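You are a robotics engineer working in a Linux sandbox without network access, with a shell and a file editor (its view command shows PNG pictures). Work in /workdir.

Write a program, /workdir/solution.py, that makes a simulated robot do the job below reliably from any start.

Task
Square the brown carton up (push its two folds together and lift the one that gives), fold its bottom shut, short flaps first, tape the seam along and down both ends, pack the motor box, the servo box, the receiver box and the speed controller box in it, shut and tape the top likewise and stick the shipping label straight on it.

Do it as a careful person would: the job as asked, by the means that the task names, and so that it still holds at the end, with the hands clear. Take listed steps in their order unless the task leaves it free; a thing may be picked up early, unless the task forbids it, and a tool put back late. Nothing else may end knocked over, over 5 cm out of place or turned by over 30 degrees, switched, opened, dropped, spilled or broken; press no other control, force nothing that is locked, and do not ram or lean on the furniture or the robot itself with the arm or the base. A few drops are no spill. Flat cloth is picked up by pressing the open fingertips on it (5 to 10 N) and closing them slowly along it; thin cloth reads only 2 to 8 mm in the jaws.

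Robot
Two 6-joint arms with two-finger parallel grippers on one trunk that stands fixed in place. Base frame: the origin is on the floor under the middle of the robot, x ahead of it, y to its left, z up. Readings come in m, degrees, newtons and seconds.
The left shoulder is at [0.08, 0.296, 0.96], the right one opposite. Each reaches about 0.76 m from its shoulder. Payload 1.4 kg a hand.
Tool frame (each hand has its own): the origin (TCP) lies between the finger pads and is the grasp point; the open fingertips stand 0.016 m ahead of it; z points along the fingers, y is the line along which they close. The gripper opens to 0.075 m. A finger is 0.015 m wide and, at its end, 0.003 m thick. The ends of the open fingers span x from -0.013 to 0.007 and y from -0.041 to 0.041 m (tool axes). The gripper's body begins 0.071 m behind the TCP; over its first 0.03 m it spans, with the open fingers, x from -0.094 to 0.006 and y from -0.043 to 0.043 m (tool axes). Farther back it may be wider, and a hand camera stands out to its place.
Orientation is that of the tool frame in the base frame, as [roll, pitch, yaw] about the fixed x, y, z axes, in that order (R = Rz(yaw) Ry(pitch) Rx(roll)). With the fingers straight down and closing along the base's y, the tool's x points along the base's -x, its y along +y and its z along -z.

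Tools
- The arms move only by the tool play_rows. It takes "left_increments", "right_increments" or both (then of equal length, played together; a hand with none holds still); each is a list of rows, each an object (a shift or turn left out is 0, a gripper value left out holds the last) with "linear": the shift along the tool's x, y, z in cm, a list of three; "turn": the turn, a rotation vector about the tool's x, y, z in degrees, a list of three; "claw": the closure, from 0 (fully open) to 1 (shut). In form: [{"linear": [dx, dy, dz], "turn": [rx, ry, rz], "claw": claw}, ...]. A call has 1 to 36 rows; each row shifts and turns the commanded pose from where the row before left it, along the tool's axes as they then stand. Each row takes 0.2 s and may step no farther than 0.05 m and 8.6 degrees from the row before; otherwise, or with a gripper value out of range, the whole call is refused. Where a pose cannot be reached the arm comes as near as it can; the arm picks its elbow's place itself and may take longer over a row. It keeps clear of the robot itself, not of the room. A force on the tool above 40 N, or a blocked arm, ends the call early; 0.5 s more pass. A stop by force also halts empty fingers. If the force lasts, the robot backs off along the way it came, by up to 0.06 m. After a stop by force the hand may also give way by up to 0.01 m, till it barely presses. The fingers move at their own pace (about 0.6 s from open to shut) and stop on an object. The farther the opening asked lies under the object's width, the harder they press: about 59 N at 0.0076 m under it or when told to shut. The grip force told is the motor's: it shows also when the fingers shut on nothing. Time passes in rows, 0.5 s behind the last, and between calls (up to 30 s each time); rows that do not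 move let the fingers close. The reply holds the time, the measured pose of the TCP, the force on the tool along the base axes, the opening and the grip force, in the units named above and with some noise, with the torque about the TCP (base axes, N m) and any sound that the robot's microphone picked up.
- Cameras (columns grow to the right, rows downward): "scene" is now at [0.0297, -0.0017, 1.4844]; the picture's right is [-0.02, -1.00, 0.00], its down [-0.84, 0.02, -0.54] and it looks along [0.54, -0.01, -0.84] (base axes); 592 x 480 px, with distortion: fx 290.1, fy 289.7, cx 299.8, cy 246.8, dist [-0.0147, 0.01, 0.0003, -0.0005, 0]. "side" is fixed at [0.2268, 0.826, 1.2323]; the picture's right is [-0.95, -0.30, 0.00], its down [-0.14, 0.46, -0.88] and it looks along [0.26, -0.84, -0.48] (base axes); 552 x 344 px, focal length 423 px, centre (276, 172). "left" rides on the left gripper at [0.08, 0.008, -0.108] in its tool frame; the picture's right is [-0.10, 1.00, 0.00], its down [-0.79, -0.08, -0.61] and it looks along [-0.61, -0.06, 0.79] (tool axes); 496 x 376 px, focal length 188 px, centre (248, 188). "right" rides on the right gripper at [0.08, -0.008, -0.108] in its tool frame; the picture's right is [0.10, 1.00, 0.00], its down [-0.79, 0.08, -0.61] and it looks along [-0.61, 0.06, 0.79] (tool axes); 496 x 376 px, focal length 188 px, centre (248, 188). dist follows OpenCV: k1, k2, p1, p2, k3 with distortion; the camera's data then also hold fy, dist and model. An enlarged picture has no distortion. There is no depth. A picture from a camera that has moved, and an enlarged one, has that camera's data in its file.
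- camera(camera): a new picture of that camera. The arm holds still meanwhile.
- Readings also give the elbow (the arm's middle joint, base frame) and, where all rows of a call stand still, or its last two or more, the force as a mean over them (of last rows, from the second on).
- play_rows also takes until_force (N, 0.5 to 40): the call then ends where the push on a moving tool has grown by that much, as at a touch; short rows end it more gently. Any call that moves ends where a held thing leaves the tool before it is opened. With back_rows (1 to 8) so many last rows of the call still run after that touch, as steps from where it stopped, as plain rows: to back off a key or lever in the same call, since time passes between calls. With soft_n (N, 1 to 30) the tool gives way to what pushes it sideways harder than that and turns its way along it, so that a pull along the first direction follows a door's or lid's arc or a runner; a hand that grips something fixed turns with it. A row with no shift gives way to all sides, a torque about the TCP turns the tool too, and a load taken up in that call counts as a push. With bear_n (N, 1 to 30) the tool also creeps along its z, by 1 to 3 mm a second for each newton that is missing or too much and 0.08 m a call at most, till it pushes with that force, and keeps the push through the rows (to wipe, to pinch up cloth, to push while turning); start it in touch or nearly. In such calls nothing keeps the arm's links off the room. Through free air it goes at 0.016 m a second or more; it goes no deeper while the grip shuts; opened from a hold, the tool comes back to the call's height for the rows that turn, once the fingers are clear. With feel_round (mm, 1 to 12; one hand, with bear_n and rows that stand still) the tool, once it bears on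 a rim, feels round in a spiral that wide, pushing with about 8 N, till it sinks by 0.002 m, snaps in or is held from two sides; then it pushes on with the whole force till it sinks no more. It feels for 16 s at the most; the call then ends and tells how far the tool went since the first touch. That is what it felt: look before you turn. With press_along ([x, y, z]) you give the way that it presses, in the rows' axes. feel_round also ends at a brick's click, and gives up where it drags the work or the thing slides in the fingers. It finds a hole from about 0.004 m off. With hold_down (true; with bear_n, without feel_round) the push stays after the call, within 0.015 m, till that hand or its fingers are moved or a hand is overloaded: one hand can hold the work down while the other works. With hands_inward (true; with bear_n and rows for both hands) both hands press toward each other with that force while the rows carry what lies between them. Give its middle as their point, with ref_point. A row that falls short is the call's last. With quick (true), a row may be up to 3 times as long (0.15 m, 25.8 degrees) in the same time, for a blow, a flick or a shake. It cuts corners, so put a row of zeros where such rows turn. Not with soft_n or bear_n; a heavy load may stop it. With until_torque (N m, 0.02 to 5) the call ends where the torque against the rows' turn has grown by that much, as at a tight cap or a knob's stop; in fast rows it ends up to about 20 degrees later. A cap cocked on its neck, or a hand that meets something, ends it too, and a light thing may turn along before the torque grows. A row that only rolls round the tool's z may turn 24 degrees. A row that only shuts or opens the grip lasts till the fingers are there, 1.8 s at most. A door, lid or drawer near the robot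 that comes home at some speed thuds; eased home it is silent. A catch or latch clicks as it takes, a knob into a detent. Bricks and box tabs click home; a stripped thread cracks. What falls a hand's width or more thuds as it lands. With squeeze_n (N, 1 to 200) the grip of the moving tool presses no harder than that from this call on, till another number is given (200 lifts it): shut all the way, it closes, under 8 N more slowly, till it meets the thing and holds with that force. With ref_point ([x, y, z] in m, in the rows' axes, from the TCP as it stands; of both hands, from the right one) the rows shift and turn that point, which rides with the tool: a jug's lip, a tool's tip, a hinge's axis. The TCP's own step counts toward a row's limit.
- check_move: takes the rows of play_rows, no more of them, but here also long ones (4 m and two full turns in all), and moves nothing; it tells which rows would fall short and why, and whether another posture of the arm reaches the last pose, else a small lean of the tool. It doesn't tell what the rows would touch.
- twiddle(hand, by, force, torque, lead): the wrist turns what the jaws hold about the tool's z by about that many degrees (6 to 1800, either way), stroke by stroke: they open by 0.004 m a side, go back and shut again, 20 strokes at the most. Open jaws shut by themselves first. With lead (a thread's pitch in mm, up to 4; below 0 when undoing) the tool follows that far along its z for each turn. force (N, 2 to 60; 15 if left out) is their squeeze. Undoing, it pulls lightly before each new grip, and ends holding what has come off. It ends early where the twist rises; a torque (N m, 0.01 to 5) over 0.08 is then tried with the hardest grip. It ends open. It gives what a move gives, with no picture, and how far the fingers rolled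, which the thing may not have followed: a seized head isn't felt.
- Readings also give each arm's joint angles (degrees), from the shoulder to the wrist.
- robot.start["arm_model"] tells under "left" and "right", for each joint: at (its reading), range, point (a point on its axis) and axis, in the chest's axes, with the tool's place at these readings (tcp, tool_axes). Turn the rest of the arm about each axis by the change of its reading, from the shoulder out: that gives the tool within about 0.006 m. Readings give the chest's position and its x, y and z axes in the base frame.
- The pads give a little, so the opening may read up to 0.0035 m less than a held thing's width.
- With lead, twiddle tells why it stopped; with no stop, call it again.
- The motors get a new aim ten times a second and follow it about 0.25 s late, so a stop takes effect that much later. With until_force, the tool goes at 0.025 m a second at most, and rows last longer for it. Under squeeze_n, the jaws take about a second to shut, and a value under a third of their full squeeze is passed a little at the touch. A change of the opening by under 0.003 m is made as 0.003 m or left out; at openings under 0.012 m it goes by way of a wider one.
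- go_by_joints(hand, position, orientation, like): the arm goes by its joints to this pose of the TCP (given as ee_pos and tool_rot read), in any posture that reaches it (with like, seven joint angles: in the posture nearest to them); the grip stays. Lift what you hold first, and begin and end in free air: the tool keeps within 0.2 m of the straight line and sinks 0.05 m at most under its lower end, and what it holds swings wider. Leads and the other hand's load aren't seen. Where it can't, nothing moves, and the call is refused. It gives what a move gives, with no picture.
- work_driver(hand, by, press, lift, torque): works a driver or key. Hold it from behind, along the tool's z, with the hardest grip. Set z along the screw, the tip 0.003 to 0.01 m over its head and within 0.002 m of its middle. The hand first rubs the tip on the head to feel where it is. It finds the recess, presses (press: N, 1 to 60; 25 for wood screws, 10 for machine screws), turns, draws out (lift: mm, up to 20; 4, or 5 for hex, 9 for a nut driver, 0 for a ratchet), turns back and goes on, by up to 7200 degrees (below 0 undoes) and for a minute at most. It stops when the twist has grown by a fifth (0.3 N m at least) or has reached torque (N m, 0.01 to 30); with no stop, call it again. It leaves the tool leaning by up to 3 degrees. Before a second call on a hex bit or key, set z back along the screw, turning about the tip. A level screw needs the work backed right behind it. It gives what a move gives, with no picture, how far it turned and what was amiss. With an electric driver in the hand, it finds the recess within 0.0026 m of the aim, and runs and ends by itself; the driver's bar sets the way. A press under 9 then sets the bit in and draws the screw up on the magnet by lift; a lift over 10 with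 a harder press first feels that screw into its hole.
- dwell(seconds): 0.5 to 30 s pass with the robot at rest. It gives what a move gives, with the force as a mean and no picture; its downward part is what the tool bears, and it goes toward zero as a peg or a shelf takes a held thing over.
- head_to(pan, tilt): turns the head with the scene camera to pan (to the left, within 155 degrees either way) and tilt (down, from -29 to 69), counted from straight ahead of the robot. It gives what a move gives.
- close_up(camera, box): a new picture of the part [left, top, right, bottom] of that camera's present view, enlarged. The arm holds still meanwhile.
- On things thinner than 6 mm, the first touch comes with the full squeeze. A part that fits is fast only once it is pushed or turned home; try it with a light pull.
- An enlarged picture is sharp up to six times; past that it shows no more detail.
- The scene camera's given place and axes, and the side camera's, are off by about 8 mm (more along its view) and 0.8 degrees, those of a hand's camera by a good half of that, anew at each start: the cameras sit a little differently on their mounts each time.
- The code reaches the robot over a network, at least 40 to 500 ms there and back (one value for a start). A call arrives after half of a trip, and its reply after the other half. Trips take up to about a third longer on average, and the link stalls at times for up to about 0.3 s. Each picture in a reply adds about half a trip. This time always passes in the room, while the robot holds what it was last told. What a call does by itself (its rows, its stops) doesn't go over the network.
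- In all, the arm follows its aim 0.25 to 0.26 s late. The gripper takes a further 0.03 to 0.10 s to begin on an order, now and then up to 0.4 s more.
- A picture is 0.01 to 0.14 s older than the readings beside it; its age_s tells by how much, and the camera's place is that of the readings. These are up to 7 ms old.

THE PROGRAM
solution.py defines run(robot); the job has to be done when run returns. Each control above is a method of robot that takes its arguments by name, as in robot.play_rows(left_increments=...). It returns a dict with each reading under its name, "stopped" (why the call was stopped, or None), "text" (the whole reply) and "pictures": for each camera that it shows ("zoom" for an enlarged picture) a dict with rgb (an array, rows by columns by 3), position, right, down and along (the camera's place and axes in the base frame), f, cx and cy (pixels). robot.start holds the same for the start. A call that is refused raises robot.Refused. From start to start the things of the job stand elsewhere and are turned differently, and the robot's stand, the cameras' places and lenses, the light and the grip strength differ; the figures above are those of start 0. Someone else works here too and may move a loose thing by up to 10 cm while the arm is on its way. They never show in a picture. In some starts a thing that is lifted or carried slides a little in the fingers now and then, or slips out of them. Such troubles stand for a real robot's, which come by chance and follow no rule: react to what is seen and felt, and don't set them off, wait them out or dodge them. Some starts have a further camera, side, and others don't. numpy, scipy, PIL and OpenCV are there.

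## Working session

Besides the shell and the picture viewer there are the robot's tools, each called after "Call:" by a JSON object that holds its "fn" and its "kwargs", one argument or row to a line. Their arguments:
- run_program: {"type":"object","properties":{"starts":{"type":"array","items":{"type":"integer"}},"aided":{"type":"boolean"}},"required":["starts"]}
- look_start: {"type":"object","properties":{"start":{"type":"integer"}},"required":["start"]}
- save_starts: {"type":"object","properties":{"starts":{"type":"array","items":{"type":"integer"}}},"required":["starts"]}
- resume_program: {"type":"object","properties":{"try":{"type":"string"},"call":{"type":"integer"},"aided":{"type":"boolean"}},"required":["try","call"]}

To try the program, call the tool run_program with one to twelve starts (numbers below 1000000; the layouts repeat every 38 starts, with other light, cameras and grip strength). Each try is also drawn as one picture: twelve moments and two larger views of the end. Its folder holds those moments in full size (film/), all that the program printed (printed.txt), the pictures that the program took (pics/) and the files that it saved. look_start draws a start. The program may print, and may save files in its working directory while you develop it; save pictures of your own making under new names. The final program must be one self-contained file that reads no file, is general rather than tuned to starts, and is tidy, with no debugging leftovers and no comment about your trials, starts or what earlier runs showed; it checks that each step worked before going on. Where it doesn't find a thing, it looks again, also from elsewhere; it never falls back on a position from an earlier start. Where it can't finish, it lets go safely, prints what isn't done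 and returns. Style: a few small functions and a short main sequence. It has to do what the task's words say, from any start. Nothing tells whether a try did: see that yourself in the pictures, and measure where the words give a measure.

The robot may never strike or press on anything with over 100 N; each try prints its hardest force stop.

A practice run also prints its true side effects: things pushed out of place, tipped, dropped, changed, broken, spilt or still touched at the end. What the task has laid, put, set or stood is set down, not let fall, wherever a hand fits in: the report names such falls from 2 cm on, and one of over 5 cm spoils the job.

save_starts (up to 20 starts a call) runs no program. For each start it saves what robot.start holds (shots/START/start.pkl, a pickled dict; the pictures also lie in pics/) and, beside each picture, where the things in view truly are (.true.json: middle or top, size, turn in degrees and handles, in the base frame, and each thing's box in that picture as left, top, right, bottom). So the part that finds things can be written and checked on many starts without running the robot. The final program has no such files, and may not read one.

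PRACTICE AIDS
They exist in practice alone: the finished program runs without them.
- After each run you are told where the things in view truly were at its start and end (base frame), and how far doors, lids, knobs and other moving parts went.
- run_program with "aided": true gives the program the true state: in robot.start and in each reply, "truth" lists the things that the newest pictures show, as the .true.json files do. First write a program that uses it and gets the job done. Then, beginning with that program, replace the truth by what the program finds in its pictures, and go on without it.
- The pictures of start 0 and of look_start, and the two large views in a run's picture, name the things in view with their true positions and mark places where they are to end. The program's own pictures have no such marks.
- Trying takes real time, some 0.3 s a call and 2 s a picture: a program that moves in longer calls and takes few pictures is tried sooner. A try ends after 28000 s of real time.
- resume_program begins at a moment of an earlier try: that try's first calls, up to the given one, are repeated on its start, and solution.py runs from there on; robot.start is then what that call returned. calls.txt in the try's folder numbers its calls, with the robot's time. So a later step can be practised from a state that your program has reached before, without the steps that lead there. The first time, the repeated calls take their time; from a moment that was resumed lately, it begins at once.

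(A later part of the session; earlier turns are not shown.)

```bash
cd /workdir; cat src/base.py src/body.py
```

```text
import copy
import functools
import itertools

import numpy as np
import cv2
from scipy.optimize import least_squares, minimize
from scipy.spatial import cKDTree
from scipy.spatial.distance import cdist
from scipy.spatial.transform import Rotation, Slerp

TABLE = 0.72
HANDS = ("left", "right")
OTHER = {"left": "right", "right": "left"}
SIDE = {"left": 1.0, "right": -1.0}
X, Y, Z = np.eye(3)
DOWN = np.diag([-1.0, 1.0, -1.0])
CUBE = np.array([(i, j, k) for i in (-1, 1) for j in (-1, 1) for k in (-1, 1)], float)
# name: half sizes, and the colour's hue, its spread, its least saturation and its least brightness
BOXES = {"motor box": ((0.028, 0.026, 0.019), (221, 22, 0.3, 0.1)),
         "servo box": ((0.0375, 0.0225, 0.015), (358, 13, 0.45, 0.1)),
         "receiver box": ((0.040, 0.024, 0.012), (280, 35, 0.25, 0.1)),
         "speed controller box": ((0.045, 0.025, 0.014), (21, 10, 0.64, 0.46))}
# where each box goes in the carton (across and along), and how far from its middle it is held
SLOTS = {"speed controller box": (-0.031, 0.052, -0.016), "servo box": (0.031, 0.06, -0.017),
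         "receiver box": (-0.031, -0.049, 0.027), "motor box": (0.031, -0.021, 0.011)}
LABEL = np.array([0.057, 0.038, 0.0])
FEEDER_TOP = 0.795
# the height of the upper long flaps' hinges, bottom up (roll 90) and upright (270)
HINGE = {90: 0.897, 270: 0.823}
# the contrast under which an edge counts less, and what an edge costs that the picture does not show
FAINT, UNSEEN = 0.02, 0.06
# the tape gun, in axes at its roller: x from the handle to the roller, y toward the roll
HUB_PLACE = np.array([-0.105, 0.061, 0.0])
GUN_BLOCKS = np.array([((-0.105, 0.061, 0), (0.062, 0.062, 0.03)), ((-0.225, 0.033, 0), (0.062, 0.0105, 0.016)), ((-0.02, 0.02, 0), (0.04, 0.045, 0.03))])
GUN_BALLS = np.array([(0, 0, z, 0.014) for z in (-0.015, 0, 0.015)] + [(-0.04, 0.02, 0, 0.029)] + [(x, 0.033, 0, 0.02) for x in (-0.18, -0.22, -0.25, -0.28)]
                     + [(-0.105 + 0.035 * np.cos(t), 0.061 + 0.035 * np.sin(t), 0, 0.029) for t in np.arange(0, 6.2, 0.785)])
OPEN = 0.075
TIP = np.array([0.0005, 0.0, 0.0155])
FINGER = np.array([(x, y, z) for xs, thick, z in (((-0.0048, 0.0058), 0.0021, 0.015), ((-0.0267, 0.006), 0.0066, -0.01))
                   for x in xs for y in (0.0004, 0.0004 + thick)])
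STIFFNESS = np.array([350.0, 400, 350, 14, 14, 12])
FLEX = np.array([0, -0.055, -0.008, -0.5, 0, 0])
JOINT_LOW = np.array([-148.0, -88, 22, -88, 2, -118])
JOINT_HIGH = np.array([173.0, 118, 175, 88, 178, 118])
CAMERA_DOUBT = np.array([0.6, 0.6, 0.6, 6, 6, 6])
ARM_DOUBT = np.array([0.7, 0.7, 0.7, 2.5, 2.5, 2.5, 8, 8, 8])
# a usual working posture, and how far the tool then lies from its reading, in millimetres
USUAL, USUAL_SHIFT = np.array([14.0, 43, 92, 45, 90, 14]), np.array([2.0, 0, -1])
# postures: out of the head camera's way, and those in which the fingertips stand out against the table
AWAY = np.array([-85.0, 0, 95, 80, 90, 0])
SHOWN = [(2, 44, 91, 38, 39, 53), (15, 57, 70, 75, 54, 14), (35, 34, 65, 72, 68, 1), (2, 47, 91, 54, 17, 7),
         (14, -13, 145, -6, 33, -61), (4, 6, 139, -16, 31, 41), (-1, 14, 149, -34, 23, 55), (14, 45, 71, 64, 83, 89),
         (79, 44, 83, 16, 168, -41), (75, 65, 62, 9, 157, -47), (59, 58, 109, -67, 143, -106), (71, 21, 139, -8, 163, -81)]


class Trouble(Exception):
    """A step could not be done."""


def sind(degrees):
    return np.sin(np.radians(degrees))


def cosd(degrees):
    return np.cos(np.radians(degrees))


def vec(*a):
    return np.array(a, float)


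def unit(v):
    return np.asarray(v, float) / np.linalg.norm(v)


def rot(axis, degrees):
    return Rotation.from_rotvec(np.multiply.outer(np.radians(degrees), unit(axis))).as_matrix()


def turn_of(R):
    return Rotation.from_matrix(R).as_rotvec(degrees=True)


def heading(v):
    return np.degrees(np.arctan2(v[1], v[0]))


def wrap(a, period=360.0):
    return (a + period / 2) % period - period / 2


def frame(z, x=None, y=None):
    """Tool orientation with the fingers along z and its x (or y) axis as near as possible to the one given."""
    z = unit(z)
    if x is None:
        x = np.cross(y, z)
    x = unit(x - (x @ z) * z)
    return np.column_stack([x, np.cross(z, x), z])


def leaning(toward, tilt, roll):
    """Tool orientation with the fingers down and the wrist tilted toward a compass direction."""
    return rot(rot(Z, toward) @ Y, tilt) @ rot(Z, roll) @ DOWN


def joints_for(hand, p, R):
    """The six joint angles for a tool pose; the arm is stretched out when it is too far."""
    s = SIDE[hand]
    w = p - 0.1663 * R[:, 2] - 0.044 * R[:, 0] - vec(0.06, 0.3 * s, 0.96)
    pan = np.degrees(np.arctan2(w[1], w[0]))
    local = rot(Z, -pan) @ R
    swing = np.degrees(np.arcsin(np.clip(local[1, 2], -1, 1)))
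    pitch = np.arctan2(-local[2, 2], local[0, 2])
    rest = (rot(Y, np.degrees(pitch)) @ rot(Z, swing)).T @ local
    roll = np.degrees(np.arctan2(rest[2, 1], rest[1, 1]))
    r, h = np.hypot(w[0], w[1]) - 0.02 - 0.074 * np.cos(pitch), w[2] + 0.074 * np.sin(pitch)
    upper, fore = 0.264, np.hypot(0.245, 0.06)
    bend = np.arccos(np.clip((r * r + h * h - upper ** 2 - fore ** 2) / (2 * upper * fore), -1, 1))
    shoulder = np.degrees(np.arctan2(r, h) - np.arctan2(fore * np.sin(bend), upper + fore * np.cos(bend)))
    elbow = np.degrees(bend + np.arctan2(0.06, 0.245))
    return vec(-s * pan, shoulder, elbow, np.degrees(pitch) - shoulder - elbow + 90, 90 + s * swing, -s * roll)


def margin(q):
    """Degrees left to the nearest limit of a joint."""
    return min((q - JOINT_LOW).min(), (JOINT_HIGH - q).min())


def leeway(postures):
    """The reach that the arm has left, a degree to a joint's limit counting as 4 mm."""
    return min(0.004 * margin(postures), 0.516 * (cosd(4) - cosd((postures[:, 2].min() - 13.8) / 2)))


def links(hand, q):
    """Origins and axes of the upper arm, the forearm, the wrist link and the tool, for one or many postures."""
    s, q = SIDE[hand], np.transpose(q)
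    plane = rot(Z, -s * q[0])
    upper = plane @ rot(Y, q[1])
    fore = upper @ rot(Y, q[2] - 90)
    link = fore @ rot(Y, q[3])
    R = link @ rot(Z, s * (q[4] - 90)) @ rot(Y, 90) @ rot(Z, -s * q[5])
    elbow = vec(0.06, 0.3 * s, 0.96) + plane @ (0.02 * X) + upper @ (0.264 * Z)
    knuckle = elbow + fore @ vec(0.245, 0, 0.06)
    wrist = knuckle + link @ (0.074 * X)
    return (elbow, upper), (knuckle, fore), (wrist, link), (wrist + R @ vec(0.044, 0, 0.1663), R)


def pose_at(hand, q):
    return links(hand, q)[-1]


LEVEL = np.eye(3)
TABLE_BLOCK = vec(0.6, 0.1, 0.36), LEVEL, vec(0.5, 0.8, 0.36)
FIXED = [(vec(0.04, 0, 0.5), LEVEL, vec(0.123, 0.44, 0.358)), (vec(-0.06, 0, 1.2), LEVEL, vec(0.04, 0.04, 0.4)),
         (vec(0.045, 0.3, 0.9), LEVEL, vec(0.062, 0.062, 0.052)), (vec(0.045, -0.3, 0.9), LEVEL, vec(0.062, 0.062, 0.052)),
         (vec(1.1, 0, 1.0), LEVEL, vec(0.2, 1.0, 0.5))]


def side_bench(front, right):
    """Blocks for the higher bench beyond the table's right edge and for what stands on it."""
    return [(vec(front + back + 0.4, right - aside - 0.4, (top + 0.87) / 2), LEVEL, vec(0.4, 0.4, (top - 0.87) / 2))
            for back, aside, top in ((0.175, 0.012, 0.93), (0.26, 0.02, 1.1), (0.16, 0.17, 1.5))]


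UNKNOWN = [(vec(0.6, 0.1, 0.38), LEVEL, vec(0.45, 0.8, 0.385)), (vec(0.6, 0.5, 0.4), LEVEL, vec(0.28, 0.3, 0.4)),
           (vec(0.8, 0.05, 0.85), LEVEL, vec(0.18, 0.4, 0.13)), *side_bench(0.2, -0.38)]


def arm_balls(hand, q, gap=0.0, load=()):
    """The arm in one or many postures as balls (x, y, z, radius), fingers first, with what it holds last."""
    tool = [(-0.003, y * (gap / 2 + 0.002), 0.010, 0.006) for y in (-1, 1)]
    tool += [(x, y * (gap / 2 + 0.003), z, 0.010) for y in (-1, 1)
             for x, z in ((-0.005, -0.008), (-0.004, -0.03), (-0.024, -0.03), (-0.004, -0.055), (-0.03, -0.055), (-0.052, -0.055))]
    tool += [(x, y, -0.086, 0.017) for x in (-0.011, -0.044, -0.077) for y in (-0.028, 0, 0.028)]
    tool += [(-0.044, 0, z, 0.033) for z in (-0.115, -0.14, -0.166)]
    tool += [(0.02, 0, -0.125, 0.008), (0.05, 0, -0.122, 0.008), (0.088, 0, -0.118, 0.02)]
    wrist = [(0, 0, 0.062, 0.038), (-0.04, 0, 0.045, 0.035), (-0.074, 0, 0, 0.045)]
    fore = [(-t, 0, 0, 0.04) for t in (0.05, 0.1, 0.15, 0.2)]
    upper = [(0, 0, 0, 0.05), (0, 0, -0.08, 0.045)]
    frames = links(hand, np.atleast_2d(q))
    balls = []
    for k, local in ((3, tool), (2, wrist), (1, fore), (0, upper), (3, load)):
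        (p, R), local = frames[k], np.reshape(local, (-1, 4))
        middles = p[:, None] + local[:, :3] @ R.transpose(0, 2, 1)
        balls.append(np.concatenate([middles, np.broadcast_to(local[:, 3:], middles.shape[:2] + (1,))], axis=2))
    return np.concatenate(balls, axis=1)


def clearance(balls, blocks, others=None):
    """For each posture, the least distance from its balls to any block (middle, axes, half sizes) or other ball."""
    least = np.ones(balls.shape[:-1])
    for middle, axes, half in blocks:
        out = np.abs((balls[..., :3] - middle) @ axes) - half
        least = np.minimum(least, np.linalg.norm(np.maximum(out, 0), axis=-1) + np.minimum(out.max(axis=-1), 0))
    if others is not None:
        apart = cdist(balls[..., :3].reshape(-1, 3), others[:, :3]) - others[:, 3]
        least = np.minimum(least, apart.min(axis=1).reshape(least.shape))
    return (least - balls[..., 3]).min(axis=-1)


def stride(a, b, step=2.0):
    return np.linspace(a, b, int(np.abs(b - a).max() / step) + 2)


def find_route(start, goal, room, keep=0.025):
    """Postures from start to goal, joined by straight lines in the joints, along which room(postures) stays clear."""
    ends = np.array([start, goal])
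    tight = np.minimum(room(ends) - 0.002, keep)

    def free(a, b):
        way = stride(a, b)
        need = np.min([t + 0.0008 * np.abs(way - end).max(axis=1) for t, end in zip(tight, ends)], axis=0)
        return (room(way) >= np.minimum(need, keep)).all()
    if free(start, goal):
        return [start, goal]
    dice = np.random.default_rng(0)
    trees = [[start]], [[goal]]
    for turn in range(1500):
        grown, other = trees[turn % 2], trees[1 - turn % 2]
        aim = np.clip(start + (goal - start) * dice.uniform() + dice.normal(0, 15 + turn / 25, 6), JOINT_LOW + 8, JOINT_HIGH - 8)
        way = min(grown, key=lambda w: np.linalg.norm(w[-1] - aim))
        aim = way[-1] + (aim - way[-1]) * min(1, 30 / np.linalg.norm(aim - way[-1]))
        if not free(way[-1], aim):
            continue
        grown.append(way + [aim])
        back = min(other, key=lambda w: np.linalg.norm(w[-1] - aim))
        if free(aim, back[-1]):
            way = (way + [aim] + back[::-1])[::1 - 2 * (turn % 2)]
            short, k = [start], 0
            while k < len(way) - 1:
                k = next(j for j in range(len(way) - 1, k, -1) if j == k + 1 or free(way[k], way[j]))
                short.append(way[k])
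            return short
    raise Trouble("no free way for the arm")
```

```bash
cd /workdir; cat src/see.py
```

```text
def project(pic, points):
    d = np.atleast_2d(points) - pic["position"]
    return np.stack([d @ pic["right"], d @ pic["down"]], axis=-1) * pic["f"] / np.maximum(d @ pic["along"], 1e-3)[..., None] + (pic["cx"], pic["cy"])


def cast(pic, pixels, height, normal=Z):
    """Where the rays through pixels meet a plane."""
    uv = (np.atleast_2d(pixels) - (pic["cx"], pic["cy"])) / pic["f"]
    rays = pic["along"] + uv[:, :1] * pic["right"] + uv[:, 1:] * pic["down"]
    return pic["position"] + rays * ((height - pic["position"] @ normal) / (rays @ normal))[:, None]


def pixel_size(pic, place):
    return (place - pic["position"]) @ pic["along"] / pic["f"]


def frame_round(pic, place, half):
    """The part of a picture (left, top, right, bottom) that shows this much to each side of a place."""
    size, middle = vec(*pic["rgb"].shape[1::-1]), project(pic, place)[0]
    reach = half / pixel_size(pic, place) * vec(1, 0.85)
    return np.r_[np.clip(middle - reach, 0, size - 16), np.clip(middle + reach, 16, size)].astype(int)


def cropped(pic, place, half):
    left, top, right, bottom = frame_round(pic, place, half)
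    return dict(pic, cx=pic["cx"] - left, cy=pic["cy"] - top, **{key: pic[key][top:bottom, left:right] for key in ("rgb", "shown")})


def colours(rgb):
    """Hue in degrees, saturation and brightness."""
    return np.moveaxis(cv2.cvtColor(cv2.GaussianBlur(rgb.astype(np.float32) / 255, (0, 0), 0.7), cv2.COLOR_RGB2HSV), -1, 0)


def cleaned(mask, close, cut):
    mask = cv2.morphologyEx(mask.astype(np.uint8), cv2.MORPH_CLOSE, cv2.getStructuringElement(cv2.MORPH_ELLIPSE, (int(close) | 1,) * 2))
    return cv2.morphologyEx(mask, cv2.MORPH_OPEN, cv2.getStructuringElement(cv2.MORPH_ELLIPSE, (int(cut) | 1,) * 2))


def outlines(mask, least):
    """Convex outlines of a mask's patches of at least so many pixels, the largest first."""
    found = sorted(cv2.findContours(mask, cv2.RETR_EXTERNAL, cv2.CHAIN_APPROX_SIMPLE)[0], key=cv2.contourArea, reverse=True)
    return [cv2.convexHull(c)[:, 0] + 0.5 for c in found[:5] if cv2.contourArea(c) > least]


def whole(pic, outline):
    """Whether a patch stays clear of the picture's borders."""
    return outline.min() > 2 and (outline.max(axis=0) < vec(*pic["shown"].shape[::-1]) - 2).all()


def coloured(pic, hue, spread, fullness, brightness=0.1):
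    h, s, v = colours(pic["rgb"])
    return cleaned(cleaned((np.abs(wrap(h - hue)) < spread) & (s > fullness) & (v > brightness), 1, 3), 5, 3)


def covered(pic, corners):
    """The mask of what the hull of these corners covers."""
    return cv2.fillConvexPoly(np.zeros_like(pic["shown"]), cv2.convexHull(np.int32(16 * (corners - 0.5))), 1, cv2.LINE_8, 4) * pic["shown"]


def overlap(pic, panels, outline):
    """How well a convex thing's panels and a patch's outline cover each other, from 0 to 1."""
    corners = np.concatenate([panels[:, 0] + i * panels[:, 1] + j * panels[:, 2] for i in (-1, 1) for j in (-1, 1)])
    thing, patch = covered(pic, project(pic, corners)), covered(pic, outline)
    return (thing & patch).sum() / max((thing | patch).sum(), 1)


class Edges:
    """A picture's edges by direction, to which things made of flat panels (middle and two half sides) are fitted."""

    def __init__(self, pic, place):
        self.pic, mm = pic, 0.001 / pixel_size(pic, place)

        def blurred(image, width):
            return cv2.GaussianBlur(image, (0, 0), max(width * mm, 0.6))
        logs = np.log(blurred(pic["rgb"].astype(np.float32), 0.9) + 15) @ np.float32([(0, 0, 1.5), (1, -2, -1.5), (0, 2, 0)])
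        down, right = np.gradient((logs - blurred(logs, 4)) * np.float32(mm), axis=(0, 1))
        a, b = (down * down - right * right).sum(axis=2), (2 * down * right).sum(axis=2)
        scale = cv2.dilate(np.hypot(a, b), np.ones((int(5 * mm) | 1,) * 2)) + FAINT ** 2
        lines = [np.float32(np.maximum(a * cosd(2 * t) - b * sind(2 * t), 0) / scale) for t in range(0, 180, 15)]
        shown = cv2.erode(pic["shown"], np.ones((3, 3)))
        self.maps = [np.array([(np.hypot(1, width) * (blurred(m, width) - blurred(m, 9)) - UNSEEN) * shown for m in lines], np.float32) for width in (3.2, 1.7, 0.8)]

    def samples(self, panels, step=0.01):
        """Points on the panels' visible edges, and the piece of edge that each stands for."""
        middles, u, v = np.moveaxis(panels, 1, 0)
        starts, sides = np.concatenate([middles - u - v, middles - u + v] + [middles - u - v, middles + u - v]), 2 * np.concatenate([u, u, v, v])
        counts = np.ceil(np.linalg.norm(sides, axis=1) / step - 1e-6).astype(int)
        pieces = np.repeat(sides / counts[:, None], counts, axis=0)
        points = np.repeat(starts, counts, axis=0) + pieces * np.concatenate([np.arange(n) + 0.5 for n in counts])[:, None]
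        normals, rays = np.cross(u, v), self.pic["position"] - points
        rays /= np.linalg.norm(rays, axis=1)[:, None]
        depth = ((middles * normals).sum(axis=1) - points @ normals.T) / (rays @ normals.T + 1e-12)
        inside = [np.abs(points @ w.T + depth * (rays @ w.T) - (middles * w).sum(axis=1)) < (w * w).sum(axis=1) for w in (u, v)]
        seen = ~((depth > 0.0015) & inside[0] & inside[1]).any(axis=1)
        return points[seen], pieces[seen]

    def strokes(self, points, pieces, level):
        """The direction class and the length in the picture of each piece, shared among pieces that cover each other."""
        uv, size = project(self.pic, points), pixel_size(self.pic, points.mean(axis=0))
        run = (project(self.pic, points + pieces) - uv) @ (1, 1j) + 1e-6
        pairs = cKDTree(uv).query_pairs(np.abs(run).max(), output_type="ndarray")
        i, j = np.vstack([pairs, pairs[:, ::-1]]).T
        apart = (uv[i] - uv[j]) @ (1, 1j) * np.abs(run[j]) / run[j]
        cover = np.exp(-(apart.imag * size / (0.005, 0.0035, 0.003)[level]) ** 2) * np.maximum(1 - np.abs(apart.real / run[j]), 0) * np.cos(np.angle(run[i] / run[j])) ** 16
        return np.rint(np.angle(run, deg=True) / 15).astype(int) % 12, np.abs(run) * size / (1 + np.bincount(i, cover, len(run)))

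    def support(self, points, pieces, level, shifts):
        """The length of edge that the picture bears out, less what it does not, for each shift."""
        way, lengths = self.strokes(points, pieces, level)
        u, v = np.moveaxis(project(self.pic, points + shifts[:, None]).astype(int), -1, 0)
        maps = self.maps[level]
        inside = (u >= 0) & (u < maps.shape[2]) & (v >= 0) & (v < maps.shape[1])
        return (maps[way, v * inside, u * inside] * inside) @ lengths

    def slide(self, shape, x, reach, step, yaws, level):
        """Poses near x (place, yaw, further values) with their support, the best first."""
        line = np.arange(-int(reach / step), int(reach / step) + 1) * step
        shifts = np.stack(np.meshgrid(line, line, 0), axis=-1).reshape(-1, 3)
        found = []
        for yaw in yaws:
            turned = np.r_[x[:2], x[2] + yaw, x[3:]]
            scores = self.support(*self.samples(shape(turned), (0.02, 0.01, 0.006)[level]), level, shifts)
            found.append((scores.max(), np.r_[x[:2] + shifts[scores.argmax(), :2], turned[2:]]))
        return sorted(found, key=lambda f: -f[0])

    def fit(self, shape, starts, reach, turn, free=()):
        """The values that fit shape(x) best, their support and its share of the edges. free: index and trial values."""
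        grain = np.degrees(0.014 / np.linalg.norm(np.ptp(self.samples(shape(starts[0]))[0], axis=0)))
        found = []
        for _, x in [best for x in starts for best in self.slide(shape, x, reach, 0.005, np.arange(-turn, turn + grain, grain), 0)[:3 - (len(starts) > 1)]]:
            for level, step in ((1, 0.0025), (1, 0.0015), (2, 0.0007)):
                for index, values in free:
                    trials = [np.r_[x[:index], value, x[index + 1:]] for value in values if step > 0.002 or abs(value - x[index]) < 13]
                    x = max((self.slide(shape, trial, 3.1 * step, step, [0], level)[0] for trial in trials), key=lambda f: f[0])[1]
                score, x = self.slide(shape, x, 3.1 * step, step, np.linspace(-1, 1, 7) * grain * step / 0.0025, level)[0]
            found.append((score, x))
        score, x = max(found, key=lambda f: f[0])
        return x, score, score / self.strokes(*self.samples(shape(x)), 2)[1].sum()


def faces(middle, axes, half):
    """A block's six panels."""
    sides = (axes * half).T
    return np.array([(middle + k * sides[i], sides[i - 1], sides[i - 2]) for i in range(3) for k in (-1, 1)])


def spot_table(pic):
    """The table's front, right and left edges, and the block that the leaning instruction card takes up."""
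    xs, ys = np.arange(0.14, 0.95, 0.004), np.arange(-0.7, 0.85, 0.004)
    uv = project(pic, np.stack(np.meshgrid(xs, ys, TABLE, indexing="ij"), axis=-1)[:, :, 0]).astype(np.float32) - 0.5
    h, s, v = colours(cv2.remap(pic["rgb"], uv, None, cv2.INTER_LINEAR))
    wood = (np.abs(h - 38) < 18) & (s > 0.22)
    light = np.median(v[wood & (v > 0.3)])
    wood = cleaned(wood & (v > 0.55 * light), 3, 9)
    front = np.median(xs[wood[:, np.abs(ys - 0.1) < 0.4].argmax(axis=0)])
    rows = wood[(xs > front + 0.02) & (xs < front + 0.25)]
    right, left = np.percentile(ys[rows.argmax(axis=1)], 40), np.percentile(ys[::-1][rows[:, ::-1].argmax(axis=1)], 60)
    paper = cleaned((s < 0.2) & (v > 0.75 * light) & (xs > front + 0.3)[:, None] & (ys > right), 3, 5)
    for outline in outlines(paper, 1500)[:1]:
        hull = np.column_stack([xs[0] + 0.004 * outline[:, 1], ys[0] + 0.004 * outline[:, 0], 0 * outline[:, 0]])
        hull = hull[np.argsort(hull[:, 1])]
        yaw = min(np.arange(-25, 26.0), key=lambda t: -(hull - hull.mean(axis=0)).dot(rot(Z, t)[:, 0]).min())
        axes = rot(Z, yaw)
        local = hull @ axes
        foot = local[local[:, 0] < local[:, 0].min() + 0.03]
        middle = axes @ vec(foot[:, 0].min() + 0.075, (foot[:, 1].min() + foot[:, 1].max()) / 2, TABLE + 0.12)
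        return (front, right, left), (middle, axes @ rot(Y, 31), vec(0.012, np.ptp(foot[:, 1]) / 2 + 0.01, 0.15))


def spot_box(pic, name, floor=TABLE):
    """A box as a block, its x axis along the longer level side, whichever face it lies on."""
    half, colour = BOXES[name]
    _, s, v = colours(pic["rgb"])
    found = [(0.06, None)]
    for outline in outlines(coloured(pic, *colour), 60):
        patch = covered(pic, outline) > 0
        printed = (patch & (s < 0.35) & (v > 0.45)).sum() > 0.02 * patch.sum()
        middle = cast(pic, (outline.min(axis=0) + outline.max(axis=0)) / 2, floor + half[2])[0]
        if not (printed and whole(pic, outline) and 0.0012 < cv2.contourArea(np.float32(outline)) * pixel_size(pic, middle) ** 2 < 0.011):
            continue
        edges = Edges(cropped(pic, middle, 0.09), middle)
        for order, doubt in (((0, 1, 2), 1), ((0, 2, 1), 0.8), ((1, 2, 0), 0.8)):
            sizes = vec(*half)[list(order)]

            def block(x):
                return vec(x[0], x[1], floor + sizes[2]), rot(Z, x[2]), sizes
            x, _, share = edges.fit(lambda x: faces(*block(x)), [vec(*middle[:2], 0)], 0.016, 90)
            found.append((doubt * share * overlap(pic, faces(*block(x)), outline), block(x)))
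    return max(found, key=lambda f: f[0])[1]


def spot_slide(pic, name, block):
    """How far along its length a held box lies from a block, if it lies that way at all."""
    middle, axes, half = block
    fits = [(overlap(pic, faces(middle + by * axes[:, 0], axes, half), outline), by)
            for outline in outlines(coloured(pic, *BOXES[name][1]), 200) for by in np.arange(-0.06, 0.061, 0.002)]
    return max(fits + [(0.55, None)], key=lambda f: f[0])[1]


def spot_label(pic, height=FEEDER_TOP):
    """The label's middle and its axes, x along its length and away from the robot."""
    _, s, v = colours(pic["rgb"])
    paper = (s < 0.2) & (v > 0.6 * np.percentile(v * (s < 0.2), 99.7))
    mm = 0.001 / np.clip(pixel_size(pic, cast(pic, vec(*v.shape[::-1]) / 2, height)[0]), 0.0002, 0.003)

    def sheet(x):
        return np.array([(vec(x[0], x[1], height), *(rot(Z, x[2]) * LABEL).T[:2])])
    for outline in outlines(cleaned(paper, 7 * mm, 14 * mm), 3000 * mm * mm):
        rim = cast(pic, outline, height)
        if whole(pic, outline) and 0.006 < cv2.contourArea(np.float32(rim[:, :2])) < 0.011:
            middle = (rim.min(axis=0) + rim.max(axis=0)) / 2
            x = Edges(cropped(pic, middle, 0.11), middle).fit(sheet, [vec(*middle[:2], 0)], 0.016, 90)[0]
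            place, axes = sheet(x)[0, 0], rot(Z, wrap(x[2], 180))
            beside = covered(pic, project(pic, place + CUBE * (0.035, 0.05, 0) @ axes.T)) > covered(pic, project(pic, place + CUBE * (0.06, 0.043, 0) @ axes.T))
            if overlap(pic, sheet(x), outline) > 0.75 and paper[beside].sum() < 0.15 * beside.sum():
                return place, axes


def spot_gun(pic):
    """The roller's place and the axes of the tape gun as it lies on its side, from its red hub and handle."""
    red = coloured(pic, 0, 13, 0.4)
    for outline in outlines(red, 100):
        rim = np.float32(cast(pic, outline, TABLE + 0.058)[:, :2] * 1000)
        hub, radius = cv2.minEnclosingCircle(rim)
        hub = vec(hub[0] / 1000, hub[1] / 1000, TABLE + 0.029)
        spokes = cast(pic, np.argwhere(red)[:, ::-1] + 0.5, hub[2]) - hub
        handle = spokes[np.abs(np.linalg.norm(spokes, axis=1) - 0.15) < 0.022]
        if abs(radius - 35) < 4 and cv2.contourArea(rim) > 2.7 * radius ** 2 and len(handle) * pixel_size(pic, hub) ** 2 > 0.0005:
            axes = rot(Z, heading(-np.median(handle, axis=0)) - 10.8)
            return hub - axes @ HUB_PLACE, axes


def spot_handle(pic, gun):
    """The tape gun's pose from the outline of its red handle in a close picture, if that lies about where it is expected."""
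    offset, half = GUN_BLOCKS[1]
    middle = gun[0] + gun[1] @ offset

    def moved(x):
        return middle + vec(x[0], x[1], 0) / 400, gun[1] @ rot(Z, x[2])

    def misfit(x, patch):
        place, axes = moved(x)
        bar = cv2.convexHull(np.float32(project(pic, place + (CUBE * half) @ axes.T)))
        common = cv2.intersectConvexConvex(bar, patch)[0]
        return -common / (cv2.contourArea(bar) + cv2.contourArea(patch) - common)
    for outline in outlines(coloured(pic, 0, 9, 0.4), 300):
        fits = [minimize(misfit, start, (np.float32(outline),), "Nelder-Mead", options={"initial_simplex": start + 2 * np.eye(4, 3)})
                for start in 5.0 * CUBE[::2] * (1, 1, 0)]
        best = min(fits, key=lambda fit: fit.fun)
        if best.fun < -0.75 and np.abs(best.x).max() < 14:
            place, axes = moved(best.x)
            return place - axes @ offset, axes


def spot_fingertips(pic, pose, gap, reach):
    """The pixels of the two fingertips, dark against the table, within this many millimetres of where the pose has them."""
    rgb = cv2.GaussianBlur(pic["rgb"], (0, 0), 0.8).astype(np.float32)
    dark = np.clip((200 - 3 * rgb.max(axis=2) + 2 * rgb.min(axis=2)) / 80, 0, 1)
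    mm = 0.001 / pixel_size(pic, pose[0])
    r, n, slack = int(20 * mm), int(reach * mm), int(2.5 * mm)
    tips, scores = [], []
    for side in (-1, 1):
        uv = project(pic, pose[0] + ((FINGER + gap / 2 * Y) * (1, side, 1)) @ pose[1].T)
        tip = uv[:4].mean(axis=0)
        shape = cv2.fillConvexPoly(np.zeros((2 * r + 1,) * 2, np.uint8), cv2.convexHull(np.int32(16 * (uv - tip + r))), 255, cv2.LINE_AA, 4)
        near = np.exp(-(np.hypot(*np.mgrid[-r:r + 1, -r:r + 1]) / 0.7 / np.linalg.norm(uv[4:].mean(axis=0) - tip)) ** 4)
        rim = np.float32((shape - cv2.GaussianBlur(np.float32(shape), (0, 0), 1.5 * mm)) * near)
        rim /= np.where(rim > 0, rim[rim > 0].sum(), -rim[rim < 0].sum())
        scores.append(cv2.matchTemplate(cv2.getRectSubPix(dark, (2 * (r + n) + 1,) * 2, tuple(tip - 0.5)), rim, cv2.TM_CCORR))
        tips.append(tip)
    grid = np.stack(np.meshgrid(*[np.arange(-n, n + 1)] * 2), axis=-1)
    both = grid.reshape(-1, 2)[sum(cv2.dilate(score, np.ones((2 * slack + 1,) * 2)) for score in scores).argmax()]
    scores = [score * (np.abs(grid - both).max(axis=-1) <= slack) for score in scores]
    if min(score.max() for score in scores) > 0.45:
        return np.array([tip + np.average(grid, (0, 1), np.maximum(score - 0.93 * score.max(), 0)) for tip, score in zip(tips, scores)])
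```

```bash
cd /workdir; cat src/carton.py src/rig.py src/look.py
```

```text
def carton_axes(yaw, roll):
    """Columns: along the seam, toward the bottom end, and across. Roll 0 lies with the bottom end to the seam's left."""
    return rot(Z, yaw) @ rot(X, roll)


def carton_panels(x, roll):
    """The four walls, the four bottom flaps and the four top flaps, long ones first, for place, yaw, shear and flap angles."""
    s, u, w = carton_axes(x[2], roll).T
    d = sind(x[3]) * w - cosd(x[3]) * s
    middle = vec(x[0], x[1], TABLE + {90: 0.1265, 270: 0.0525}.get(roll, 0.0035 + 0.075 * sind(x[3])))
    sides = [(k * 0.075 * d, s, 0.105, k * w, 0.0505) for k in (-1, 1)] + [(k * 0.105 * s, d, 0.075, k * np.cross(u, d), 0.047) for k in (-1, 1)]
    walls = [(middle + m + 0.00175 * out, half * t, high * u) for m, t, half, out, high in sides]
    flaps = []
    for (end, (m, t, half, out, high)), angle in zip(itertools.product((1, -1), sides), x[4:]):
        leaf = 0.0378 * (end * u * cosd(angle) - out * sind(angle))
        flaps.append((middle + m + 0.00175 * out + end * high * u + leaf, (half - 0.003) * t, leaf))
    return np.array(walls + flaps)


def between(a, b, t):
    return a[0] + (b[0] - a[0]) * t, a[1] @ Rotation.from_rotvec(t * turn_of(a[1].T @ b[1]), degrees=True).as_matrix()


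def jacobian(hand, q, point):
    """How a point of the tool (in tool axes) shifts for each joint's turn, in metres a radian."""
    def place(q):
        p, R = pose_at(hand, q)
        return p + R @ point
    return np.column_stack([place(q + 0.01 * d) - place(q) for d in np.eye(6)]) / np.radians(0.01)


def nudged(hand, pose, by):
    """A pose after the joints have turned by so many degrees."""
    q = joints_for(hand, *pose)
    p, R = pose_at(hand, q + by)
    return pose[0] + p - pose_at(hand, q)[0], R


def loaded(hand, pose, force, point=TIP):
    """The aim that leaves the soft arm at this pose while it pushes with this force."""
    if not np.any(force):
        return pose
    return nudged(hand, pose, np.degrees(jacobian(hand, joints_for(hand, *pose), point).T @ force / STIFFNESS))


def at(place, R, point=TIP):
    """The tool pose that brings a point of the tool to a place."""
    return place - R @ point, R


def up(pose, by):
    return pose[0] + by * Z, pose[1]


def sag(hand, q):
    """How far the links give under their own weight, as degrees in each joint."""
    (elbow, _), (knuckle, _), (wrist, _), (p, R) = links(hand, q + np.vstack([np.zeros(6), 0.01 * np.eye(6)]))
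    energy = (5.9 * (p + R @ vec(-0.035, 0, -0.1)) + 4.4 * wrist + 9.8 * knuckle + 11.8 * elbow)[:, 2]
    return FLEX * (energy[1:] - energy[0]) / np.radians(0.01)


def true_pose(hand, q, error):
    """Where the tool is for a posture (with its sag), given the joints' zero errors and the arm's shift in millimetres."""
    p, R = pose_at(hand, q + error[:6])
    return p + error[6:] / 1000, R


def remounted(pic, error, read=(np.zeros(3), LEVEL), true=(np.zeros(3), LEVEL)):
    """A picture whose camera is corrected for the error of its mount (degrees, millimetres) and of the hand that bears it."""
    turn = true[1] @ Rotation.from_rotvec(error[:3], degrees=True).as_matrix() @ read[1].T
    position = true[0] + true[1] @ (read[1].T @ (vec(*pic["position"]) - read[0]) + error[3:] / 1000)
    return dict(pic, position=position, **{key: turn @ pic[key] for key in ("right", "down", "along")})


class Rig:
    """The robot, with its poses and pictures corrected by the calibration, and what it knows of the things round it."""

    def __init__(self, robot):
        self.robot, self.reply, self.view = robot, robot.start, None
        self.error = {hand: np.zeros(9) for hand in HANDS}
        self.mount = {camera: np.zeros(6) for camera in HANDS + ("scene",)}
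        self.sent = {hand: self.read(hand) for hand in HANDS}
        self.seen, self.things, self.load = {}, {"table": [TABLE_BLOCK]}, {hand: () for hand in HANDS}
        self.edges = self.carton = self.roll = self.station = self.seam = self.home = self.rest = None
        self.taken, self.heard = {}, ""
        self.weight = {hand: (0.0, TIP) for hand in HANDS}

    def read(self, hand):
        return vec(*self.reply[hand + "_ee_pos"]), Rotation.from_euler("xyz", self.reply[hand + "_tool_rot"], degrees=True).as_matrix()

    def posture(self, hand, pose):
        q = joints_for(hand, *pose)
        return q + sag(hand, q)

    def joints(self, hand, pose):
        """The joint readings (and the sag) that go with a true pose."""
        return joints_for(hand, pose[0] - self.error[hand][6:] / 1000, pose[1]) - self.error[hand][:6]

    def pose(self, hand):
        return true_pose(hand, self.posture(hand, self.read(hand)), self.error[hand])

    def aim(self, hand):
        pose = true_pose(hand, self.posture(hand, self.sent[hand]), self.error[hand])
        return loaded(hand, pose, -self.weight[hand][0] * Z, self.weight[hand][1])

    def order(self, hand, pose):
        q = self.joints(hand, loaded(hand, pose, self.weight[hand][0] * Z, self.weight[hand][1]))
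        if margin(q) < -5:
            raise Trouble("the %s hand cannot reach %s" % (hand, pose[0].round(2)))
        return pose_at(hand, q - sag(hand, q))

    def tip(self, hand):
        p, R = self.pose(hand)
        return p + R @ TIP

    def force(self, hand):
        return vec(*self.reply[hand + "_contact_force"])

    def gap(self, hand):
        return self.reply[hand + "_finger_gap"]

    def move(self, ways, step=0.035, turn=7.0, claw=None, **options):
        """Leads one or both hands through way points, in step with each other. Tells whether it ran to the end."""
        count = max(len(way) for way in ways.values())
        ways = {hand: [self.sent[hand]] + [self.order(hand, way[min(k, len(way) - 1)]) for k in range(count)] for hand, way in ways.items()}
        poses = {hand: [] for hand in ways}
        for k in range(count):
            rows = int(np.ceil(max([1.0] + [max(np.linalg.norm(w[k + 1][0] - w[k][0]) / step,
                                                np.linalg.norm(turn_of(w[k][1].T @ w[k + 1][1])) / turn) for w in ways.values()])))
            for hand, w in ways.items():
                poses[hand] += [between(w[k], w[k + 1], (i + 1) / rows) for i in range(rows)]
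        for first in range(0, len(poses[hand]), 36):
            call, before = {}, dict(self.sent)
            for hand in ways:
                call[hand + "_increments"] = rows = []
                for p, R in poses[hand][first:first + 36]:
                    p0, R0 = self.sent[hand]
                    rows.append({"linear": (100 * R0.T @ (p - p0)).tolist(), "turn": turn_of(R0.T @ R).tolist()})
                    if claw is not None:
                        rows[-1]["claw"] = float(claw)
                    self.sent[hand] = p, R
            try:
                self.reply = self.robot.play_rows(**call, **options)
            except self.robot.Refused as refusal:
                self.sent = before
                raise Trouble("a move was refused (%s)" % refusal)
            self.heard += "".join(self.reply["text"].partition("heard:")[2].splitlines()[:1])
            if self.reply["stopped"] or "out of reach" in self.reply["text"]:
                self.sent.update({hand: self.read(hand) for hand in (HANDS if self.reply["stopped"] else ways)})
                return False
        return True

    def settle(self, goals):
        """Makes up for what the joints' friction has left of the way to a pose in free air."""
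        return self.move({hand: [nudged(hand, self.aim(hand), self.joints(hand, goal) - self.joints(hand, self.pose(hand)))] for hand, goal in goals.items()})

    def grip(self, hand, opening, **options):
        return self.move({hand: [self.aim(hand)]}, claw=1 - opening / OPEN, **options)

    def balls(self, hand, q=None, gap=None):
        q = self.joints(hand, self.pose(hand)) if q is None else q
        balls = arm_balls(hand, q + self.error[hand][:6], self.gap(hand) if gap is None else gap, self.load[hand])
        return balls + np.r_[self.error[hand][6:] / 1000, 0]

    def room(self, hand, gap=None, but=()):
        """A function that tells how much room the arm has in given postures, with all else as it stands now."""
        other = self.balls(OTHER[hand])[0] + (0, 0, 0, 0.012)
        blocks = FIXED + [block for name, parts in self.things.items() if name not in but for block in parts]
        return lambda q: clearance(self.balls(hand, q, gap), blocks, None if OTHER[hand] in but else other)

    def ease(self, hand, poses, gap=None, but=()):
        """The least room or reach that the arm has left in these poses."""
        postures = np.array([self.joints(hand, pose) for pose in poses])
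        spare = leeway(postures)
        return spare if spare < 0 else min(spare, self.room(hand, gap, but)(postures).min())

    def route(self, hand, goal, gap=None):
        self.order(hand, goal)
        way = find_route(self.joints(hand, self.aim(hand)), self.joints(hand, goal), self.room(hand, max(self.gap(hand), gap or 0)))
        return [true_pose(hand, q, self.error[hand]) for a, b in zip(way, way[1:]) for q in stride(a, b, 6.0)[1:]]

    def travel(self, hand, goal, then=(), opening=None):
        """Takes a hand through free air to a pose, and straight on through further ones."""
        claw = None if opening is None else 1 - opening / OPEN
        way = self.route(hand, goal, opening) + list(then)
        if not self.move({hand: way}, step=0.045, turn=8.0, claw=claw):
            raise Trouble("the %s arm was stopped on its way" % hand)
        if np.linalg.norm(self.pose(hand)[0] - way[-1][0]) > 0.007 and not self.weight[hand][0]:
            self.sent[hand] = self.order(hand, self.pose(hand))
            self.move({hand: way[-1:]})

    def picture(self, camera, place=None, half=None):
        """A new picture, enlarged round a place if one is given, with a mask of what the arms leave to be seen."""
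        if place is None:
            pic = self.robot.camera(camera=camera)["pictures"][camera]
        else:
            box = frame_round(self.view if camera == "scene" else self.picture(camera), place, half)
            pic = self.robot.close_up(camera=camera, box=box.tolist())["pictures"]["zoom"]
        pic = remounted(pic, self.mount[camera], *([] if camera == "scene" else [self.read(camera), self.pose(camera)]))
        pic["shown"] = np.ones(pic["rgb"].shape[:2], np.uint8)
        for ball in np.concatenate([self.balls(hand)[0] for hand in HANDS]):
            if pixel_size(pic, ball[:3]) * pic["f"] > 0.04 + ball[3]:
                cv2.circle(pic["shown"], np.int32(project(pic, ball[:3])[0]).tolist(), int((ball[3] + 0.003) / pixel_size(pic, ball[:3])), 0, -1)
        return pic


def panel_block(panel):
    middle, u, v = panel
    return middle, np.column_stack([unit(u), unit(v), unit(np.cross(u, v))]), vec(np.linalg.norm(u), np.linalg.norm(v), 0.002)


def note(rig, name, found):
    """Remembers where a thing is, and the blocks that the arms must keep out of."""
    rig.seen[name] = found
    if name == "tape gun":
        rig.things[name] = [(found[0] + found[1] @ middle, found[1], half) for middle, half in GUN_BLOCKS]
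    elif name == "label":
        rig.things["feeder"] = [(found[0] + found[1] @ vec(0.015, 0, -0.037), found[1], vec(0.073, 0.06, 0.039))]
    else:
        rig.things[name] = [found]
    return found


def park(rig, hands=HANDS):
    for hand in hands:
        if np.abs(joints_for(hand, *rig.pose(hand)) - AWAY).max() > 8:
            rig.travel(hand, pose_at(hand, AWAY))


def table_views(rig):
    park(rig)
    return [rig.picture("scene", vec(x, y, TABLE), 0.36) for x, y in ((0.43, -0.22), (0.47, 0.1), (0.47, 0.45))]


def other_views(rig):
    """Pictures of the whole table, from the head and then from each hand."""
    yield from table_views(rig)
    for x, y in itertools.product((0.3, 0.68), (-0.3, -0.05, 0.2, 0.5)):
        yield rig.picture("scene", vec(x, y, TABLE), 0.26)
    for hand, y in itertools.product(HANDS, (0.35, 0.1)):
        rig.travel(hand, (vec(0.3, y * SIDE[hand], 1.02), rot(Y, -20) @ DOWN))
        pic = rig.picture(hand)
        park(rig)
        yield pic


def find(rig, name, pictures=None):
    """Looks for the gun, the label or a box: in the pictures given or where it was last, and then elsewhere."""
    spot = {"tape gun": spot_gun, "label": spot_label}.get(name, lambda pic: spot_box(pic, name))
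    if pictures is None:
        pictures = [rig.picture("scene", rig.things.get(name, [rig.seen[name]])[0][0], 0.24 if name == "tape gun" else 0.16)]
    for pic in itertools.chain(pictures, other_views(rig)):
        found = spot(pic)
        if found is not None:
            return note(rig, name, found)
    raise Trouble("the %s is not to be seen" % name)


def note_carton(rig, x, roll):
    rig.carton, rig.roll = x, roll
    rig.things["carton"] = [panel_block(panel) for panel in carton_panels(x, roll)]


def carton_edges(rig, reach):
    place = vec(*rig.carton[:2], TABLE + 0.05)
    return Edges(rig.picture("scene", place, 0.26 + reach / 2), place)


def fit_carton(rig, edges, reach, turn, free=(), rolls=None):
    """How well the carton's edges are borne out, with its values and roll, for the best fit near those expected."""
    starts = [rig.carton.copy() for _ in range(4 if free else 1)]
    for (index, values), k in itertools.product(free, (1, 2, 3)):
        starts[k][index] = values[(len(values) - 1) * (k - 1) * 2 // 5]
    fits = [(*edges.fit(lambda x: carton_panels(x, roll), starts, reach, turn, free), roll) for roll in rolls or [rig.roll]]
    x, _, share, roll = max(fits, key=lambda f: f[1])
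    return share, x, roll


def find_carton(rig, free=(), rolls=None):
    """Looks at the carton with the arms out of the way. free: index and trial values of its shear or flaps."""
    park(rig)
    if rig.carton[3] > 60 and all(index != 3 for index, _ in free):
        free = [(3, np.arange(78, 103, 2)), *free]
    fits = []
    for reach, turn, enough in ((0.04, 15, 0.09), (0.15, 50, 0.065), (0.25, 90, 0.05)):
        fits.append(fit_carton(rig, carton_edges(rig, reach), reach, turn, free, rolls))
        share, x, roll = max(fits, key=lambda f: f[0])
        if share > enough:
            note_carton(rig, x, roll)
            return x
    raise Trouble("the carton does not stand as it should")


def follow_carton(rig, reach):
    """Looks at the carton past the arms, and tells how far it has shifted."""
    before, edges = rig.carton, carton_edges(rig, reach)
    near, far = fit_carton(rig, edges, 0.01, 4), fit_carton(rig, edges, reach, 10)
    share, x, roll = far if far[0] > max(1.5 * near[0], 0.03) else near
    if share > 0.025:
        note_carton(rig, x, roll)
    return np.linalg.norm(rig.carton[:2] - before[:2])


def survey(rig):
    pictures = table_views(rig)
    rig.edges, card = spot_table(rig.picture("scene", vec(0.5, 0.1, TABLE), 0.8))
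    for name in ("tape gun", "label", *BOXES):
        find(rig, name, pictures)
    middle = vec(0.47, 0.1, TABLE)
    note_carton(rig, Edges(pictures[1], middle).fit(lambda x: carton_panels(x, 0), [np.r_[middle[:2], 90, 2, np.zeros(8)]], 0.17, 180)[0], 0)
    rig.things["card"], rig.things["bench"] = [card], side_bench(*rig.edges[:2])
    rig.things.pop("unknown", None)


def fingertip_misfit(pic, pose, gap, pixels):
    """In millimetres."""
    tips = pose[0] + ((FINGER[:4].mean(axis=0) + gap / 2 * Y) * [(1, -1, 1), (1, 1, 1)]) @ pose[1].T
    return ((project(pic, tips) - pixels) * 1000 * pixel_size(pic, pose[0])).ravel()


def show_fingers(rig, hand):
    """Shows the open fingers to the head camera in many postures, and sets the hand's own camera by them."""
    sightings = []
    for posture in SHOWN:
        rig.travel(hand, pose_at(hand, vec(*posture)), opening=OPEN)
        pose, gap = rig.pose(hand), rig.gap(hand)
        pic = rig.picture("scene", pose[0], 0.11)
        pixels = spot_fingertips(pic, pose, gap, 36)
        if pixels is not None:
            sightings.append((hand, rig.posture(hand, rig.read(hand)), pic, gap, pixels))
        if not rig.mount[hand].any():
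            own = rig.picture(hand, pose[0] + pose[1] @ TIP, 0.065)
            pixels = spot_fingertips(own, pose, gap, 14)
            if pixels is not None:
                rig.mount[hand] = least_squares(lambda e: np.r_[fingertip_misfit(remounted(own, e, pose, pose), pose, gap, pixels) / 0.3,
                                                                e / CAMERA_DOUBT * 2], np.zeros(6)).x
    park(rig, [hand])
    if len(sightings) < 7:
        raise Trouble("the %s fingers are not to be seen" % hand)
    return sightings


def adjust(rig, sightings, touches):
    """Fits the head camera's place and the arms' errors to the fingertips seen and the table felt."""
    def misfit(x):
        error = dict(zip(HANDS, x[6:].reshape(2, 9)))
        seen = [fingertip_misfit(remounted(pic, x[:6]), true_pose(hand, q, error[hand]), *rest) for hand, q, pic, *rest in sightings]
        felt = [1000 * (lowest(true_pose(hand, q, error[hand])) - height) for hand, q, height in touches]
        usual = [1000 * (true_pose(hand, q + sag(hand, q), error[hand])[0] - pose_at(hand, q)[0]) - USUAL_SHIFT for hand in HANDS for q in [USUAL]]
        return np.r_[np.ravel(seen) / 0.6, np.ravel(felt) / 0.6, np.ravel(usual) / 2.5, x / np.r_[CAMERA_DOUBT, ARM_DOUBT, ARM_DOUBT]]
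    x = least_squares(misfit, np.zeros(24), method="lm").x
    x = least_squares(misfit, x, loss="soft_l1", f_scale=2, max_nfev=8).x
    rig.mount["scene"], rig.error = x[:6], dict(zip(HANDS, x[6:].reshape(2, 9)))


def lowest(pose):
    """The height of the lowest corner of the shut fingertips."""
    return pose[0][2] + (np.vstack([FINGER[:4], FINGER[:4] * (1, -1, 1)]) @ pose[1][2]).min()


def table_spots(rig, wish, edge=0.04):
    """Places on the table, the nearest to a wish first."""
    front, right, left = rig.edges
    spots = np.array(list(itertools.product(np.arange(front + edge, 0.66, 0.015), np.arange(right + edge, left - edge, 0.015), [TABLE])))
    return spots[np.argsort(np.linalg.norm(spots[:, :2] - wish[:2], axis=1))]


def feel_down(rig, hand, pose, first):
    """Lowers the hand in small steps from so far over a pose till it bears on something. Tells how far the arm has given."""
    rig.move({hand: [up(pose, first)]})
    idle = rig.force(hand)[2]
    for height in np.arange(first - 0.0025, -0.026, -0.0025):
        if rig.reply["stopped"]:
            break
        rig.move({hand: [up(pose, height)]})
        if rig.force(hand)[2] > idle + 8:
            return 0.0012 * (rig.force(hand)[2] - idle) * np.sum((pose[0][:2] - (0.06, 0.3 * SIDE[hand])) ** 2)
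    raise Trouble("the table is not to be felt")


def touch_table(rig, hand, wish):
    """Sets the shut fingertips lightly on a free spot of the table. Tells the posture and the height that it stands for."""
    for spot in table_spots(rig, wish):
        pose = at(spot, rot(Z, heading(spot - vec(0.06, 0.3 * SIDE[hand], 0))) @ rot(Y, -120 * max(wish[0] - 0.4, 0)) @ DOWN)
        if rig.ease(hand, [pose, up(pose, 0.05)], 0, ["table"]) > 0.03:
            rig.travel(hand, up(pose, 0.05), opening=0)
            give = feel_down(rig, hand, pose, 0.018)
            touch = hand, rig.posture(hand, rig.read(hand)), TABLE - give
            rig.move({hand: [up(pose, 0.05)]})
            return [touch]
    return []


def calibrate(rig):
    rig.reply = rig.robot.head_to(pan=10, tilt=55)
    rig.things["unknown"] = UNKNOWN
    park(rig)
    rig.view = rig.picture("scene")
    sightings = [sighting for hand in HANDS for sighting in show_fingers(rig, hand)]
    adjust(rig, sightings, [])
    survey(rig)
    touches = []
    for hand in HANDS:
        touches += touch_table(rig, hand, vec(0.3, 0.33 * SIDE[hand])) + touch_table(rig, hand, vec(0.58, 0.15 * SIDE[hand]))
        park(rig, [hand])
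    adjust(rig, sightings, touches)
    survey(rig)
```

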